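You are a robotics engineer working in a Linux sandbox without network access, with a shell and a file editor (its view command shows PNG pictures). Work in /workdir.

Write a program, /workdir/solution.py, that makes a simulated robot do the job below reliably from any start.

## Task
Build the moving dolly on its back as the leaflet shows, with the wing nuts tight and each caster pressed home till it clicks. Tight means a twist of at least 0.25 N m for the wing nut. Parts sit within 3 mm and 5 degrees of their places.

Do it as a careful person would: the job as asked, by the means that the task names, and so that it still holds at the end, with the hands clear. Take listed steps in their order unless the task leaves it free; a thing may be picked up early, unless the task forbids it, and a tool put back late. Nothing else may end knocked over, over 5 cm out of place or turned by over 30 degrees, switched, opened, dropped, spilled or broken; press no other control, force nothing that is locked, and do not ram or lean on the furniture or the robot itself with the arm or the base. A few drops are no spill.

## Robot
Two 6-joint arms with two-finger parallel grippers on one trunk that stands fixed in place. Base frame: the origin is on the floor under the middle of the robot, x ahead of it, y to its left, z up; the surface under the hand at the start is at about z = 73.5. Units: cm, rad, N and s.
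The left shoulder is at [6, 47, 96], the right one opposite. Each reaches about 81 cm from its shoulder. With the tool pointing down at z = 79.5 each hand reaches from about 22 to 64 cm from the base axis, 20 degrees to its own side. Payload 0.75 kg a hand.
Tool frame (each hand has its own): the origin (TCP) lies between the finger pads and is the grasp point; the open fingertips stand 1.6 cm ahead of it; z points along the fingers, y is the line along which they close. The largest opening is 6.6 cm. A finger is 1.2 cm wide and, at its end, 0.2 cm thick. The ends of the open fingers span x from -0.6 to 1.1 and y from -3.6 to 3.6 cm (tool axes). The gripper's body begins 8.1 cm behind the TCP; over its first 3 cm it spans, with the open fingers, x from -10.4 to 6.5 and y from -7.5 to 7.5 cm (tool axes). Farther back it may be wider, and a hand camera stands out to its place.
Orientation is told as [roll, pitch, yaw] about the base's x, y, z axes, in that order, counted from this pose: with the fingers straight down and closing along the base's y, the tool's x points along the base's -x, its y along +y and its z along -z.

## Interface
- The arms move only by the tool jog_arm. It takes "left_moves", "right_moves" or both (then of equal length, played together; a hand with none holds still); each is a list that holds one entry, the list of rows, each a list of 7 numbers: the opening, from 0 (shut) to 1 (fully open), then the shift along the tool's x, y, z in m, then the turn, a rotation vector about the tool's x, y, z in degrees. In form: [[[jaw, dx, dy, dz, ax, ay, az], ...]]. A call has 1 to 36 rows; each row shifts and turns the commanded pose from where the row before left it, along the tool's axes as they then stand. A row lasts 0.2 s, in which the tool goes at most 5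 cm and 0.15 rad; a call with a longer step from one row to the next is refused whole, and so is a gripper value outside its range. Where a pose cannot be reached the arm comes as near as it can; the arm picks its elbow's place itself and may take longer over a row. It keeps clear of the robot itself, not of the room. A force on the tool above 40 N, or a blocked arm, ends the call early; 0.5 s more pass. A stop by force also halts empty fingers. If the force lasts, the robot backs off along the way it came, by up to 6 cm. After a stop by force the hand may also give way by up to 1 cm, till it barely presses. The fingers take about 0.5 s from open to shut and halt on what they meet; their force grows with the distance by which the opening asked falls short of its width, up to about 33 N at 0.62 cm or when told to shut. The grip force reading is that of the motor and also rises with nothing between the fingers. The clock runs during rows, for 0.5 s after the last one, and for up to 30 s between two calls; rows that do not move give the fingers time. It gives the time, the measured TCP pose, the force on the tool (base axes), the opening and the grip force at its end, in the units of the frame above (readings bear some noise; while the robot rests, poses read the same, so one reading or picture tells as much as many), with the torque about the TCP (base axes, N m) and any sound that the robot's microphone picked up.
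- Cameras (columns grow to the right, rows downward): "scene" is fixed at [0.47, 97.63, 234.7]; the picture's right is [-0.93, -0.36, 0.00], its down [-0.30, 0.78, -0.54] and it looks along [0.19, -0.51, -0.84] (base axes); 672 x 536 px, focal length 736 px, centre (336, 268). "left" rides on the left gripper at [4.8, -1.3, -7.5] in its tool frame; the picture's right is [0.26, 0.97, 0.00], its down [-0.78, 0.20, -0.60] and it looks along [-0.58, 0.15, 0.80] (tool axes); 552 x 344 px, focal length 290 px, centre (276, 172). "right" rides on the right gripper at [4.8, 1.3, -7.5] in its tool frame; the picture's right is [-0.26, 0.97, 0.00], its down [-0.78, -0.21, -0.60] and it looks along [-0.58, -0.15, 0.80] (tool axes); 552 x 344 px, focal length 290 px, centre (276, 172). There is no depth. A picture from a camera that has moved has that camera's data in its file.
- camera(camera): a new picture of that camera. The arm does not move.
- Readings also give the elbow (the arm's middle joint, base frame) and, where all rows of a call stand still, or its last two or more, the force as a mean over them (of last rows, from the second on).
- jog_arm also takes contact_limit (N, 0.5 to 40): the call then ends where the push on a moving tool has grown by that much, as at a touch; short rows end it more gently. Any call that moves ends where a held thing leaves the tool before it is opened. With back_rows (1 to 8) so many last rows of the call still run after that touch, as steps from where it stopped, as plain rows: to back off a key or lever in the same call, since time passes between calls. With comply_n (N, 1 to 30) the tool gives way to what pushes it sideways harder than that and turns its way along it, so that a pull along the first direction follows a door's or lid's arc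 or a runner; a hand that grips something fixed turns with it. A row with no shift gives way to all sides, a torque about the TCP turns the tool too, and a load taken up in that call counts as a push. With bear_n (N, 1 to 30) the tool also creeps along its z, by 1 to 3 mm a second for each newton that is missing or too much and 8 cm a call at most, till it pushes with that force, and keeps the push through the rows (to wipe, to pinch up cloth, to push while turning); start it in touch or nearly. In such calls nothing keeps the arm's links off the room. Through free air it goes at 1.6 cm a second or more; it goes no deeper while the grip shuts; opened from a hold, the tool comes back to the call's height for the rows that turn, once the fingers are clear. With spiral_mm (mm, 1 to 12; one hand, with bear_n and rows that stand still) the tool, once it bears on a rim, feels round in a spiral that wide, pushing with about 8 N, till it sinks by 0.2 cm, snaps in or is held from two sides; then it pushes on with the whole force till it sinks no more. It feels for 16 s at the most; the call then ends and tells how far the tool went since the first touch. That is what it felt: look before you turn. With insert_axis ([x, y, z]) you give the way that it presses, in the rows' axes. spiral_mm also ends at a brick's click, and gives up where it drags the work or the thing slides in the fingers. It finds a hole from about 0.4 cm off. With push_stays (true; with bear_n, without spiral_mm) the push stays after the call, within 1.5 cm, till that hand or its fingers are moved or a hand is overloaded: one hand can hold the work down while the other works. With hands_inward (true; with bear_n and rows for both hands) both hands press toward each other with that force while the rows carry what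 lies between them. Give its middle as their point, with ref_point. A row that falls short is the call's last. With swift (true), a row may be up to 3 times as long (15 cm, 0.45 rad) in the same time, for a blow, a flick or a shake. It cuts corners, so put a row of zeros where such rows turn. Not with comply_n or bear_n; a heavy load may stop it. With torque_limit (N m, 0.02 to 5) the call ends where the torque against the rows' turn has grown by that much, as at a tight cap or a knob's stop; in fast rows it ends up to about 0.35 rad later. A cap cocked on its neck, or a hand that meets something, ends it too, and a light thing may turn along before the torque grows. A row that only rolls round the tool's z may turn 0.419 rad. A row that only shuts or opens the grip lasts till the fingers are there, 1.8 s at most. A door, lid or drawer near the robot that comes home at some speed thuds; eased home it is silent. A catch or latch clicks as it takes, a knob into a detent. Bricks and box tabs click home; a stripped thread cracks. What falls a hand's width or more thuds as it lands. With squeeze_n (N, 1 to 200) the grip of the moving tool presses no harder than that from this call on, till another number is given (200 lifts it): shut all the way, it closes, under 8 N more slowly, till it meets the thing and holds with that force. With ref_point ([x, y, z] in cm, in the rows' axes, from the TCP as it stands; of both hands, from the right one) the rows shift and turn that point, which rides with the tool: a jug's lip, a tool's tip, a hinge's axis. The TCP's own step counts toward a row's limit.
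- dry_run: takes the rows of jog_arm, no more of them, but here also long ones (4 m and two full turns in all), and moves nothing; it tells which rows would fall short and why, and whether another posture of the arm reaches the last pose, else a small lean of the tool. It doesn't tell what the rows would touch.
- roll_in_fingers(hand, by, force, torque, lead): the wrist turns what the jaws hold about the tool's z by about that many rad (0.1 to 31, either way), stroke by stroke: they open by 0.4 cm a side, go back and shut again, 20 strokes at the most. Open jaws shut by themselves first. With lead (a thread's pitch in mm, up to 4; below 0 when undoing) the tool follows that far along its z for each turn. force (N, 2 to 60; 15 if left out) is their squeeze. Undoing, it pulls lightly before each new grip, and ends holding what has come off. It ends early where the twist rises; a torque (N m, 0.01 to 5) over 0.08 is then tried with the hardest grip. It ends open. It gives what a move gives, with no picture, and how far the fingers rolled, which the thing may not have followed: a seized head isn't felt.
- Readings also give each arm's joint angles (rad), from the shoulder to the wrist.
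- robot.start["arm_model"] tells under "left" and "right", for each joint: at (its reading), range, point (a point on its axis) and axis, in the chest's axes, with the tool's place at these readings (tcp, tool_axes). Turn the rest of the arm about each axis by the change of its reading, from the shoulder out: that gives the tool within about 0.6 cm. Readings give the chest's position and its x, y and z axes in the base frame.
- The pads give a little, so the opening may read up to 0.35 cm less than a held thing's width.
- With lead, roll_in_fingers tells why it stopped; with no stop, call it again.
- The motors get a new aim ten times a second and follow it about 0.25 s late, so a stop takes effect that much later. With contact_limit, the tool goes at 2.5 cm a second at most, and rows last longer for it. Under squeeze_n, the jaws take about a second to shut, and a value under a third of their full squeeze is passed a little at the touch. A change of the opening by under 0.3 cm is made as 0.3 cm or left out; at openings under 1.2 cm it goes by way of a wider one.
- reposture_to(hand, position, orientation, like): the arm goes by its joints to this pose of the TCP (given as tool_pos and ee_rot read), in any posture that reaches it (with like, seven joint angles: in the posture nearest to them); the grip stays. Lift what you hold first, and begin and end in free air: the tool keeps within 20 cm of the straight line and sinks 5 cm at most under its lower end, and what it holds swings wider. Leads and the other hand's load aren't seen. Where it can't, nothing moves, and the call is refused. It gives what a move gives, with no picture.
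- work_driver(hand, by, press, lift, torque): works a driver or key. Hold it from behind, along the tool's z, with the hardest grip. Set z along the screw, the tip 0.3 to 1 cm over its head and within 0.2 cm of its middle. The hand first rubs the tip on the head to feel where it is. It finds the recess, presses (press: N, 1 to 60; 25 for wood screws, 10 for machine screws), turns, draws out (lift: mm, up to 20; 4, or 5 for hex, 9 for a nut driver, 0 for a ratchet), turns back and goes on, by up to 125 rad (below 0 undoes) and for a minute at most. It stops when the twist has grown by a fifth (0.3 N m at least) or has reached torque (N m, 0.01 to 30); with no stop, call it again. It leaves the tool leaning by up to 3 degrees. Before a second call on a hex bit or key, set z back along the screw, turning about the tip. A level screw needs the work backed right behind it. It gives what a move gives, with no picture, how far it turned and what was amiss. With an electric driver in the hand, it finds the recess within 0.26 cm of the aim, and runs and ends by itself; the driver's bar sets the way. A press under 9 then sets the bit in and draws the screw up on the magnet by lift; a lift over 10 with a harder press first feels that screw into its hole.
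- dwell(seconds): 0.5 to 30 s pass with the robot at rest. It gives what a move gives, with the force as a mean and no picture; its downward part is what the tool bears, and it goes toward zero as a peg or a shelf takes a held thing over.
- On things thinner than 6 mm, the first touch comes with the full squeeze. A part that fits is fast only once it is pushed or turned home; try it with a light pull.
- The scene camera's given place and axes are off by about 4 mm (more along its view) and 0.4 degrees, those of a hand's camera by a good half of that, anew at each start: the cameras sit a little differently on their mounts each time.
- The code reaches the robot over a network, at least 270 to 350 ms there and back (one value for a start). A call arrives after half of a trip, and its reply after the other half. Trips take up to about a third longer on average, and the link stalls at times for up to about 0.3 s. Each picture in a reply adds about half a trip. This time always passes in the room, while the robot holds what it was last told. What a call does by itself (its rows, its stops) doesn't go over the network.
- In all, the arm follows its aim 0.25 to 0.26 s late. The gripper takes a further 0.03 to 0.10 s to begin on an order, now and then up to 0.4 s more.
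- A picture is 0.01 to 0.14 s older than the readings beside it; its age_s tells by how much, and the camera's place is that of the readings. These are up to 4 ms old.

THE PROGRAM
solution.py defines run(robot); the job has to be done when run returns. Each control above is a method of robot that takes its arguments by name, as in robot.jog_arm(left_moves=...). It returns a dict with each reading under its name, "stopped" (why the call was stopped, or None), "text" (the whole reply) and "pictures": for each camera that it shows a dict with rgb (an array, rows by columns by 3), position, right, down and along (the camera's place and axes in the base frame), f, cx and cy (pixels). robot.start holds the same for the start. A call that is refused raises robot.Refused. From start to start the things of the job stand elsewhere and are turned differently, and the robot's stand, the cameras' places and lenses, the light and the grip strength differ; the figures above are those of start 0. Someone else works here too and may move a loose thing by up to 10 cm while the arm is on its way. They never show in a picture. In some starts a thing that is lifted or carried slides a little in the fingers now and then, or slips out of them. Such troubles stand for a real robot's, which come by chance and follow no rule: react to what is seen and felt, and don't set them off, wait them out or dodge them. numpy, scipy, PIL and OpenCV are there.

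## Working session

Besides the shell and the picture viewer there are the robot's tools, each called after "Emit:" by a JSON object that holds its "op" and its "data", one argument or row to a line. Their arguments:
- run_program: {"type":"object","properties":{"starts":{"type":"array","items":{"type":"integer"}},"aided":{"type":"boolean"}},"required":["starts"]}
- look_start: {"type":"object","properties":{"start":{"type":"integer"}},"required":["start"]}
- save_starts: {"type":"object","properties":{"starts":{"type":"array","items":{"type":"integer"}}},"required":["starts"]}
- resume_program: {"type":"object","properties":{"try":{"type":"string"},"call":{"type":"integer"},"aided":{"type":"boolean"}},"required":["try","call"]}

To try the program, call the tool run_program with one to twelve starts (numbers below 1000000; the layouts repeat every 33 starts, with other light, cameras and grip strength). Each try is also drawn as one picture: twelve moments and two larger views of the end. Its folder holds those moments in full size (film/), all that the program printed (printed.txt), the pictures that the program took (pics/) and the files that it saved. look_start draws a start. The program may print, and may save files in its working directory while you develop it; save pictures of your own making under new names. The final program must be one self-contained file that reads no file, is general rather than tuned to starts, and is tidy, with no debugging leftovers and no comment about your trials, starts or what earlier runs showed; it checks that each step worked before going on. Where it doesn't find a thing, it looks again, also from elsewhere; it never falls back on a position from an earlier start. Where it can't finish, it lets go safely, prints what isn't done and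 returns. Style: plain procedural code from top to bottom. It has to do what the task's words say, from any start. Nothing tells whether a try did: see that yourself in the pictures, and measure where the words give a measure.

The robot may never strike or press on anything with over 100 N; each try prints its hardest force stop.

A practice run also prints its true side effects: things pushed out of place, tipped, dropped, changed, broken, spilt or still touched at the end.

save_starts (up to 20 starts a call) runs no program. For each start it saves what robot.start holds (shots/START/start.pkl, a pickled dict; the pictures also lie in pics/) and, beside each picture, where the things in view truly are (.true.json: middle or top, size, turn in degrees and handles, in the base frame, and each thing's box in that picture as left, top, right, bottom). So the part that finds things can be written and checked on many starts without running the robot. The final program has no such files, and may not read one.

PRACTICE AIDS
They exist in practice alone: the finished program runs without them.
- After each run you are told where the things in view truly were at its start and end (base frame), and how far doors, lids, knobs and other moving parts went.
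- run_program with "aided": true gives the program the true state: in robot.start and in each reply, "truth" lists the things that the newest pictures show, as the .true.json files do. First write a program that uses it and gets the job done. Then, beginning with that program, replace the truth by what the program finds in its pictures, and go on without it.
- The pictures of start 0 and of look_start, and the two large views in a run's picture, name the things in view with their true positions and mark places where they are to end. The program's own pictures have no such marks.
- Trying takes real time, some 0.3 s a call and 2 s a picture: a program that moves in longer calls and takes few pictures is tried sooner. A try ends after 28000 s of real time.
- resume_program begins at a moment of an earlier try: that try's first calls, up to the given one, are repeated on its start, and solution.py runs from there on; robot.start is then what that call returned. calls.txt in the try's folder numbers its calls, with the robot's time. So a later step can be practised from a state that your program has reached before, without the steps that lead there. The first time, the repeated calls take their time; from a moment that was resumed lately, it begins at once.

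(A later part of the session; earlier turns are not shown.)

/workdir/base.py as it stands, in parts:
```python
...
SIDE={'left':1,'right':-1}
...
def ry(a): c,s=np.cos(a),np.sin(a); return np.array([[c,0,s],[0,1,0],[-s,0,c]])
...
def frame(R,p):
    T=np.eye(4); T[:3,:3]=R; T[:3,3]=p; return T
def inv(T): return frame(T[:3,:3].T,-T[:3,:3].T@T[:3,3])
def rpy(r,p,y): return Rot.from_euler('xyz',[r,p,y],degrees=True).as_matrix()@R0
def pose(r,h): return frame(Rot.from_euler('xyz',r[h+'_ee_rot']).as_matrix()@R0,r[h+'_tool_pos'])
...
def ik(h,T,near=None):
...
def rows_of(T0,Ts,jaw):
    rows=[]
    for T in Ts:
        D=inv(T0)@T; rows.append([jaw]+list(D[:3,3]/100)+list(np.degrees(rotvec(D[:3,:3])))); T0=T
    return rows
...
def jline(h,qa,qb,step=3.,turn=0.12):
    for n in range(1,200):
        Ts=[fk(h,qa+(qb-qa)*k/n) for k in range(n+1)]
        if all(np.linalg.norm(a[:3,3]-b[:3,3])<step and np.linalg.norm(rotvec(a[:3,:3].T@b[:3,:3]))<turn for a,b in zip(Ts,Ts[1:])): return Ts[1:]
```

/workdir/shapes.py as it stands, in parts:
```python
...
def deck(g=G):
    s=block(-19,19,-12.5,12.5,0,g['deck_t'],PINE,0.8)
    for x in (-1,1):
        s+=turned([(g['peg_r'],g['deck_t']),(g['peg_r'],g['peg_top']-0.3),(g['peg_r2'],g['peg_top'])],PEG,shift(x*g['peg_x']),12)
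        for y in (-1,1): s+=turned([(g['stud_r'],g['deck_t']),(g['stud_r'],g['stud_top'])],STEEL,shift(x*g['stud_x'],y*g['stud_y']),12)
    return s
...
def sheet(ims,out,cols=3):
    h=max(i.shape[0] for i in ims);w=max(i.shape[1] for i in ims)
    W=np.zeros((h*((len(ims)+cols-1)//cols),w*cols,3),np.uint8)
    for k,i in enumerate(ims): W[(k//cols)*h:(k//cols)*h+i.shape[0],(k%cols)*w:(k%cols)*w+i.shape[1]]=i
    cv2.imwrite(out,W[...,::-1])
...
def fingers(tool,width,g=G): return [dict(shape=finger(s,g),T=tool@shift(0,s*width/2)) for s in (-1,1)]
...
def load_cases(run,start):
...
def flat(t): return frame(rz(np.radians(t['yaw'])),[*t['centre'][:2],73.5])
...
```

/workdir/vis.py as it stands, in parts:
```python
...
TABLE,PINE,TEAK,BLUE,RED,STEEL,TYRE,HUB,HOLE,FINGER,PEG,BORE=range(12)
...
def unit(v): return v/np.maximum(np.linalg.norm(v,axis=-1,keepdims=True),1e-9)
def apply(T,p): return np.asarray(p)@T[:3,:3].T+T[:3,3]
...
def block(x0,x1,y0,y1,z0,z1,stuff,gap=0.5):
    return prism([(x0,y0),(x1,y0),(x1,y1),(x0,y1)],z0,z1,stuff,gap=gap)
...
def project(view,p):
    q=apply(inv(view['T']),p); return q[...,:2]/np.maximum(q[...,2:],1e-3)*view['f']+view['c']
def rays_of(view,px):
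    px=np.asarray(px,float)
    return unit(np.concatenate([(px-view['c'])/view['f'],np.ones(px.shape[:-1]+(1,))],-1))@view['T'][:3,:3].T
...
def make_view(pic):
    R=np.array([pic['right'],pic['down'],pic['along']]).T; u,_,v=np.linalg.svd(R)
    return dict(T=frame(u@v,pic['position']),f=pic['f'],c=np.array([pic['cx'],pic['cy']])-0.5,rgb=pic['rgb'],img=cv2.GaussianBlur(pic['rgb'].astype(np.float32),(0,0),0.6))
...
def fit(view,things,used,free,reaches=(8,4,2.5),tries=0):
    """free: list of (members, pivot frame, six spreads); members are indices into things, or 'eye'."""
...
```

```bash
cd /workdir && cat > t4.py <<'E'
from shapes import *
np.set_printoptions(precision=2,suppress=True,linewidth=200)
px={17:{0:[(130,153),(320,192)],1:[(590-496,217),(820-496,220)],2:[(1095-992,148),(1230-992,305)]},24:{0:[(125,476-309),(320,522-309)],1:[(583-496,542-309),(820-496,561-309)],2:[(1115-992,473-309),(1230-992,610-309)]}}
low={17:{0:[(155,122),(320,162)],1:[(620-496,166),(800-496,178)]},24:{0:[(140,446-309),(320,490-309)],1:[(615-496,484-309),(800-496,508-309)]}}
for s in (17,24):
    cs,tr=load_cases('006',s)
    D=flat([t for t in tr if t['name']=='dolly deck'][0]); rows=[];rows2=[]
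    for k,c in enumerate(cs[:3]):
        v=c['view']; th=[dict(shape=deck(),T=D)]+fingers(v['T']@inv(c['mount']),6.6)
        e=fit(v,th,[0],[(['eye',1,2],v['T'],[1]*3+[.04]*3)],(40,12,6,3),1500)
        print(e['match'],e['count'],v['T'][:3,3])
        for dst,src in ((rows,px),(rows2,low)):
          for p in src[s].get(k,[]):
            r=rays_of(v,np.array(p)/0.9); o=v['T'][:3,3]; n=unit(np.array([r[2],-r[0]])); dst.append([*n,n@o[[0,2]]]); print('  ',o+r*(73.5-o[2])/r[2],o+r*(80-o[2])/r[2])
    for rr in (rows,rows2):
        A=np.array(rr); x=np.linalg.lstsq(A[:,:2],A[:,2],rcond=None)[0]; print(s,x,A[:,:2]@x-A[:,2])
E
python3 t4.py; python3 -c "
import pickle
st=pickle.load(open('/workdir/shots/17/start.pkl','rb'))
print({k:v for k,v in st.items() if k not in ('pictures','text')})"
```

```text
{0: np.float64(0.9601593625498008)} {0: 211} [ 38.65  21.53 106.69]
   [ 8.61 30.28 73.5 ] [14.5  28.57 80.  ]
   [ 7.7  -3.99 73.5 ] [13.76  1.01 80.  ]
   [15.51 26.97 73.5 ] [20.04 25.9  80.  ]
   [14.6  -0.48 73.5 ] [19.31  3.83 80.  ]
{0: np.float64(0.9548156956004756)} {0: 125} [38.81 10.99 99.53]
   [ 4.27 28.75 73.5 ] [12.89 24.32 80.  ]
   [ 5.37 -7.21 73.5 ] [13.72 -2.67 80.  ]
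   [14.99 22.68 73.5 ] [20.94 19.76 80.  ]
   [14.55 -1.38 73.5 ] [20.61  1.71 80.  ]
{0: np.float64(0.9400624349635796)} {0: 246} [ 39.8   19.63 106.03]
   [ 7.57  5.42 73.5 ] [14.01  8.26 80.  ]
   [  0.01 -60.49  73.5 ] [  7.96 -44.48  80.  ]
17 [19.77 86.27] [ 0.3  -0.11  0.87  1.24  0.33 -2.62]
17 [16.29 75.18] [ 0.32 -0.38  0.18 -0.12]
{0: np.float64(0.9086757990867582)} {0: 135} [ 39.26  21.21 106.78]
   [ 8.76 35.74 73.5 ] [14.72 32.9  80.  ]
   [ 8.18  1.39 73.5 ] [14.25  5.26 80.  ]
   [15.35 33.44 73.5 ] [20.02 31.05 80.  ]
   [15.07  4.35 73.5 ] [19.79  7.65 80.  ]
{0: np.float64(0.9102040816326531)} {0: 118} [39.08 10.51 99.24]
   [ 4.28 34.05 73.5 ] [13.07 28.1  80.  ]
   [ 4.67 -2.95 73.5 ] [13.36  0.45 80.  ]
   [16.68 26.61 73.5 ] [22.34 22.54 80.  ]
   [15.36  2.31 73.5 ] [21.35  4.38 80.  ]
{0: np.float64(0.9021503583930658)} {0: 294} [ 40.32  19.21 106.37]
   [13.05  7.4  73.5 ] [18.44  9.74 80.  ]
   [ 11.92 -33.88  73.5 ] [ 17.54 -23.38  80.  ]
24 [23.44 87.91] [-1.08 -1.31  0.2   0.3   1.21  0.71]
24 [12.75 69.96] [ 0.05 -0.21  0.64 -0.48]
{'stopped': None, 'time': 0.0, 'left_tool_pos': [28.68, -0.21, 94.65], 'left_ee_rot': [0.014, 0.009, -0.005], 'left_force': [-0.7, -0.3, 0.1], 'left_wrist_torque': [-0.04, -0.01, 0.0], 'left_width': 6.6, 'left_grasp_force': 0.0, 'left_joint angles': [1.122, 0.644, 0.0, 0.986, 0.002, 1.529, 1.115], 'left_elbow': [15.91, 26.5, 116.38], 'right_tool_pos': [32.61, -39.47, 100.02], 'right_ee_rot': [-0.002, 0.012, 0.0], 'right_force': [0.5, -0.6, 0.1], 'right_wrist_torque': [-0.01, 0.02, 0.01], 'right_width': 6.6, 'right_grasp_force': 0.1, 'right_joint angles': [0.274, -0.241, 0.0, 2.032, 0.002, 1.363, 0.272], 'right_elbow': [4.71, -47.38, 126.59], 'chest position': [0.02, 0.02, 96.01], 'chest axes': [[1.0, 0.0, 0.0], [0.0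, 1.0, 0.0], [0.0, 0.0, 1.0]], 'arm_model': {'left': {'at': [1.1219, 0.6449, 0.0, 0.98524, 0.00227, 1.52891, 1.11596], 'range': [[-3.05433, 3.05433], [-1.81514, 1.22173], [0.0, 0.0], [0.03491, 3.10669], [-3.05433, 3.05433], [-1.8326, 2.19911], [-3.05433, 3.05433]], 'point': [[6.0, 47.0, -4.81], [6.0, 47.0, 0.0], [6.0, 47.0, 0.0], [15.89, 26.47, 20.4], [24.55, 8.48, 19.21], [28.88, -0.51, 18.62], [28.78, -0.36, 8.15]], 'axis': [[0.0, 0.0, -1.0], [0.9009, 0.4339, 0.0], [0.0, 0.0, 0.0], [0.9009, 0.4339, 0.0], [-0.4332, 0.8994, 0.0593], [0.9009, 0.434, -0.0022], [0.0095, -0.0147, 0.9998]], 'slides': [False, False, False, False, False, False, False], 'tcp': [28.7, -0.22, -1.35], 'tool_axes': [[-0.9999, 0.005, 0.0088], [0.0051, 0.9999, 0.0147], [-0.0087, 0.0147, -0.9999]]}, 'right': {'at': [0.27454, -0.24068, 0.0, 2.03209, 0.00175, 1.36275, 0.27297], 'range': [[-3.05433, 3.05433], [-1.81514, 1.22173], [0.0, 0.0], [0.03491, 3.10669], [-3.05433, 3.05433], [-1.8326, 2.19911], [-3.05433, 3.05433]], 'point': [[6.0, -47.0, -4.8], [6.0, -47.0, 0.0], [6.0, -47.0, 0.0], [4.69, -47.37, 30.55], [23.47, -42.08, 26.18], [32.86, -39.43, 23.99], [32.73, -39.45, 13.52]], 'axis': [[0.0, 0.0, 1.0], [-0.2711, 0.9625, 0.0], [0.0, 0.0, 0.0], [-0.2711, 0.9625, 0.0], [0.9392, 0.2646, -0.2188], [-0.2708, 0.9626, 0.0016], [-0.0125, -0.0018, -0.9999]], 'slides': [False, False, False, False, False, False, False], 'tcp': [32.62, -39.47, 4.02], 'tool_axes': [[-0.9999, -0.0004, 0.0117], [-0.0005, 1.0, -0.0018], [-0.0117, -0.0018, -0.9999]]}}}
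```

```bash
cd /workdir && cat > ex5.py <<'E'
def run(robot):
    np.set_printoptions(precision=1,suppress=True,linewidth=170)
    log=[dict(kind='start',r=robot.start)]
    cmd={h:pose(robot.start,h) for h in SIDE}; last={'r':robot.start}
    def play(h,Ts,jaw=1.0,tag='',**kw):
        while Ts:
            r=robot.jog_arm(**{h+'_moves':[rows_of(cmd[h],Ts[:36],jaw)]},**kw); cmd[h]=Ts[:36][-1]; Ts=Ts[36:]
            if r['stopped'] or 'out of reach' in r['text']: print(r['text'][-400:]); cmd[h]=pose(r,h); break
        last['r']=r; r.pop('truth',0)
        log.append(dict(kind='move',h=h,cmd=cmd[h],r=r,tag=tag))
        return r
    def go(h,T,jaw=1.0): return play(h,jline(h,ik(h,cmd[h]),ik(h,T)),jaw)
    def snap(h):
        r=robot.camera(camera=h); log.append(dict(kind='pic',h=h,r=r,at=last['r']))
    go('right',frame(rpy(0,0,0),[30,-47,100]))
    h='left'
    go(h,frame(rpy(0,0,-90),[30,5,92]))
    for p in ([30,5,76],[24,5,76],[22,5,76],[20,5,76],[18,5,76],[16,5,76],[12,5,80],[12,5,84],[12,5,86]):
        r=robot.dry_run(left_moves=[rows_of(cmd[h],[frame(rpy(0,0,-90),p)],0.6)]); print(p,r['text'][:300])
    for p,a in (([22,8,92],(0,0,-90)),([24,8,88],(0,0,-150)),([28,12,86],(0,0,-150)),([18,10,94],(0,0,-60)),([30,15,83],(0,0,-170)),([20,14,90],(0,0,-90))):
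        T=frame(rpy(*a),p); q=ik(h,T)
        if q is not None and abs(q[5])<2.9: go(h,T); snap(h)
    go(h,frame(rpy(0,0,-90),[30,10,92]),0)
    pickle.dump(log,open('log.pkl','wb'))
E
cat base.py ex5.py > solution.py
```

```text
(no output)
```

Emit:
{"op": "run_program", "data": {
  "starts": [22],
  "aided": true
}}

```text
start 22: the program ran to its end; ended at 31 s after 24 calls; force stops 0; side effects: none; picture: runs/007_start22/film.png
truly, at the start (base frame, cm): dolly deck middle [49.6, 1.1, 76.1], turned -90.0 degrees; dolly spine middle [27.3, -0.7, 74.3], turned -89.0 degrees; dolly rail middle [48.6, 25.8, 75.7], turned -83.0 degrees; dolly rail middle [57.6, 42.2, 75.7], turned -62.0 degrees; bumper ring middle [41.8, -33.7, 74.2], turned -67.0 degrees; bumper ring middle [31.8, -29.8, 74.2], turned 22.0 degrees; bumper ring middle [51.6, -35.0, 74.2], turned -90.0 degrees; bumper ring middle [59.8, -34.7, 74.2], turned 62.0 degrees; wing nut middle [39.9, -25.1, 74.7], turned -56.0 degrees; stem caster middle [36.4, -42.0, 78.6], turned 90.0 degrees; stem caster middle [38.1, -54.2, 75.1], turned -145.0 degrees; wing nut middle [52.6, -28.2, 74.7], turned -99.0 degrees; stem caster middle [73.2, -49.1, 75.1], turned 119.0 degrees; wing nut middle [62.3, -26.8, 74.7], turned -142.0 degrees; stem caster middle [55.5, -54.0, 75.1], turned -152.0 degrees; caster stand middle [47.5, -43.0, 75.2], turned -90.0 degrees
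truly, at the end (base frame, cm): dolly deck middle [49.6, 1.1, 76.1], turned -90.0 degrees; dolly spine middle [27.3, -0.7, 74.3], turned -89.0 degrees; dolly rail middle [48.6, 25.8, 75.7], turned -83.0 degrees; dolly rail middle [57.6, 42.2, 75.7], turned -62.0 degrees; bumper ring middle [41.8, -33.7, 74.2], turned -67.0 degrees; bumper ring middle [31.8, -29.8, 74.2], turned 22.0 degrees; bumper ring middle [51.6, -35.0, 74.2], turned -90.0 degrees; bumper ring middle [59.8, -34.7, 74.2], turned 62.0 degrees; wing nut middle [39.9, -25.1, 74.7], turned -56.0 degrees; stem caster middle [36.4, -42.0, 78.6], turned 90.0 degrees; wing nut middle [45.3, -24.1, 74.7], turned -94.0 degrees; stem caster middle [38.1, -54.2, 75.1], turned -145.0 degrees; stem caster middle [73.2, -49.1, 75.1], turned 119.0 degrees; wing nut middle [62.3, -26.8, 74.7], turned -142.0 degrees; stem caster middle [55.5, -54.0, 75.1], turned -152.0 degrees; caster stand middle [47.5, -43.0, 75.2], turned -90.0 degrees
[30, 5, 76] every row is in reach
[24, 5, 76] every row is in reach
[22, 5, 76] left hand would fall short: row 1 (row 1: the arm would meet the robot's body; short by 3.1 cm and 0.0 rad; no clear posture reaches the last pose from here; it does with the tool turned by [0.0, 0.524, -0.017] rad about the base axes)
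[20, 5, 76] left hand would fall short: row 1 (row 1: the arm would meet the robot's body; short by 5.3 cm and 0.0 rad; no clear posture reaches the last pose from here)
[18, 5, 76] left hand would fall short: row 1 (row 1: the arm would meet the robot's body; short by 7.1 cm and 0.0 rad; no clear posture reaches the last pose from here)
[16, 5, 76] left hand would fall short: row 1 (row 1: the arm would meet the robot's body; short by 8.8 cm and 0.0 rad; no clear posture reaches the last pose from here)
[12, 5, 80] left hand would fall short: row 1 (row 1: the arm would meet the robot's body; short by 8.3 cm and 0.0 rad; no clear posture reaches the last pose from here)
[12, 5, 84] left hand would fall short: row 1 (row 1: the arm would meet the robot's body; short by 1.6 cm and 0.0 rad; no clear posture reaches the last pose from here)
[12, 5, 86] every row is in reach
```

```bash
cd /workdir && python3 - <<'E'
s=open('ex5.py').read()
a=s.index("    for p in ([30,5,76]"); 
s=s[:a]+'''    out=[]
    def edge(R,z,jaw,y=5):
        lo,hi=10,34
        for k in range(7):
            x=(lo+hi)/2
            r=robot.dry_run(left_moves=[rows_of(cmd[h],[frame(R,[34,y,z+2]),frame(R,[x,y,z])],jaw)])
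            if 'every row' in r['text']: hi=x
            else: lo=x; why=r['text'][30:90]
        out.append((R,z,jaw,now,hi)); return round(hi,1)
    for now in (1,0.6,0):
        play(h,[cmd[h]]*4,now)
        print('now',now,[edge(rpy(0,0,-90),75.3,j) for j in (1,0)])
        for yaw in (-90,90,0,180):
            if now==1 or (now==0.6 and yaw in(0,180)): continue
            print(now,yaw,[(a,edge(ry(np.radians(a))@rpy(0,0,yaw-0.1),75.3 if now else 76.6,now)) for a in (0,10,20,30,45)])
        if now==0.6: print('z',[(z,edge(rpy(0,0,-90),z,now)) for z in (74.5,76,77,78,80,82,83,84,85)])
    pickle.dump(out,open('log.pkl','wb'))
'''
open('ex6.py','w').write(s)
E
cat base.py ex6.py > solution.py
```

```text
(no output)
```

Emit:
{"op": "run_program", "data": {
  "starts": [22]
}}

```text
start 22: the program ran to its end; ended at 131 s after 320 calls; force stops 0; side effects: none; picture: runs/008_start22/film.png
truly, at the start (base frame, cm): dolly deck middle [49.6, 1.1, 76.1], turned -90.0 degrees; dolly spine middle [27.3, -0.7, 74.3], turned -89.0 degrees; dolly rail middle [48.6, 25.8, 75.7], turned -83.0 degrees; dolly rail middle [57.6, 42.2, 75.7], turned -62.0 degrees; bumper ring middle [41.8, -33.7, 74.2], turned -67.0 degrees; bumper ring middle [31.8, -29.8, 74.2], turned 22.0 degrees; bumper ring middle [51.6, -35.0, 74.2], turned -90.0 degrees; bumper ring middle [59.8, -34.7, 74.2], turned 62.0 degrees; wing nut middle [39.9, -25.1, 74.7], turned -56.0 degrees; stem caster middle [36.4, -42.0, 78.6], turned 90.0 degrees; stem caster middle [38.1, -54.2, 75.1], turned -145.0 degrees; wing nut middle [52.6, -28.2, 74.7], turned -99.0 degrees; stem caster middle [73.2, -49.1, 75.1], turned 119.0 degrees; wing nut middle [62.3, -26.8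, 74.7], turned -142.0 degrees; stem caster middle [55.5, -54.0, 75.1], turned -152.0 degrees; caster stand middle [47.5, -43.0, 75.2], turned -90.0 degrees
truly, at the end (base frame, cm): dolly deck middle [49.6, 1.1, 76.1], turned -90.0 degrees; dolly spine middle [27.3, -0.7, 74.3], turned -89.0 degrees; dolly rail middle [48.6, 25.8, 75.7], turned -83.0 degrees; dolly rail middle [57.6, 42.2, 75.7], turned -62.0 degrees; bumper ring middle [41.8, -33.7, 74.2], turned -67.0 degrees; bumper ring middle [31.8, -29.8, 74.2], turned 22.0 degrees; bumper ring middle [51.6, -35.0, 74.2], turned -90.0 degrees; bumper ring middle [59.8, -34.7, 74.2], turned 62.0 degrees; wing nut middle [39.9, -25.1, 74.7], turned -56.0 degrees; stem caster middle [36.4, -42.0, 78.6], turned 90.0 degrees; wing nut middle [45.3, -24.1, 74.7], turned -94.0 degrees; stem caster middle [38.1, -54.2, 75.1], turned -145.0 degrees; stem caster middle [73.2, -49.1, 75.1], turned 119.0 degrees; stem caster middle [55.5, -54.0, 75.1], turned -152.0 degrees; caster stand middle [47.5, -43.0, 75.2], turned -90.0 degrees
now 1 [25.0, 25.0]
now 0.6 [25.0, 25.0]
0.6 -90 [(0, 25.0), (10, 21.1), (20, 20.3), (30, 19.8), (45, 34)]
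0.6 90 [(0, 24.6), (10, 21.1), (20, 20.1), (30, 19.9), (45, 34)]
z [(74.5, 25.0), (76, 22.2), (77, 22.2), (78, 22.2), (80, 21.6), (82, 20.7), (83, 20.3), (84, 19.9), (85, 10.2)]
now 0 [25.0, 25.0]
0 -90 [(0, 20.1), (10, 19.0), (20, 18.2), (30, 18.1), (45, 18.2)]
0 90 [(0, 19.9), (10, 19.0), (20, 18.4), (30, 18.1), (45, 34)]
0 0 [(0, 20.3), (10, 19.6), (20, 18.6), (30, 18.8), (45, 19.0)]
0 180 [(0, 20.3), (10, 19.4), (20, 18.2), (30, 18.2), (45, 18.2)]
```

```bash
cd /workdir && cat > t5.py <<'E'
from shapes import *
ims=[]
body=block(-3.2,3.2,-7.5,7.5,-11.5,-8.1,PINE)+block(-10.4,-4.5,-2.5,2.5,-14,-8.1,PINE)+block(3.5,6.5,-2.8,2.8,-10.5,-6.8,PINE)
for s in (1,5,9,13,19,28):
    st=pickle.load(open(f'shots/{s}/start.pkl','rb')); v=make_view(st['pictures']['scene'])
    for h in SIDE:
        T=pose(st,h); c=project(v,apply(T,[0,0,-9])).astype(int)
        x0,y0=max(c[0]-70,0),max(c[1]-70,0)
        im=cv2.resize((255*(v['rgb'][y0:y0+140,x0:x0+140]/255.)**0.55).astype(np.uint8),None,fx=3.5,fy=3.5,interpolation=cv2.INTER_CUBIC)
        for b in body:
            for p in project(v,apply(T,b['points'])): cv2.circle(im,tuple(((p-[x0,y0]+.5)*3.5).astype(int)),1,(0,255,0),-1)
        ims.append(im)
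sheet(ims,'v/m.png',4)
E
python3 t5.py
```

```text
(no output)
```

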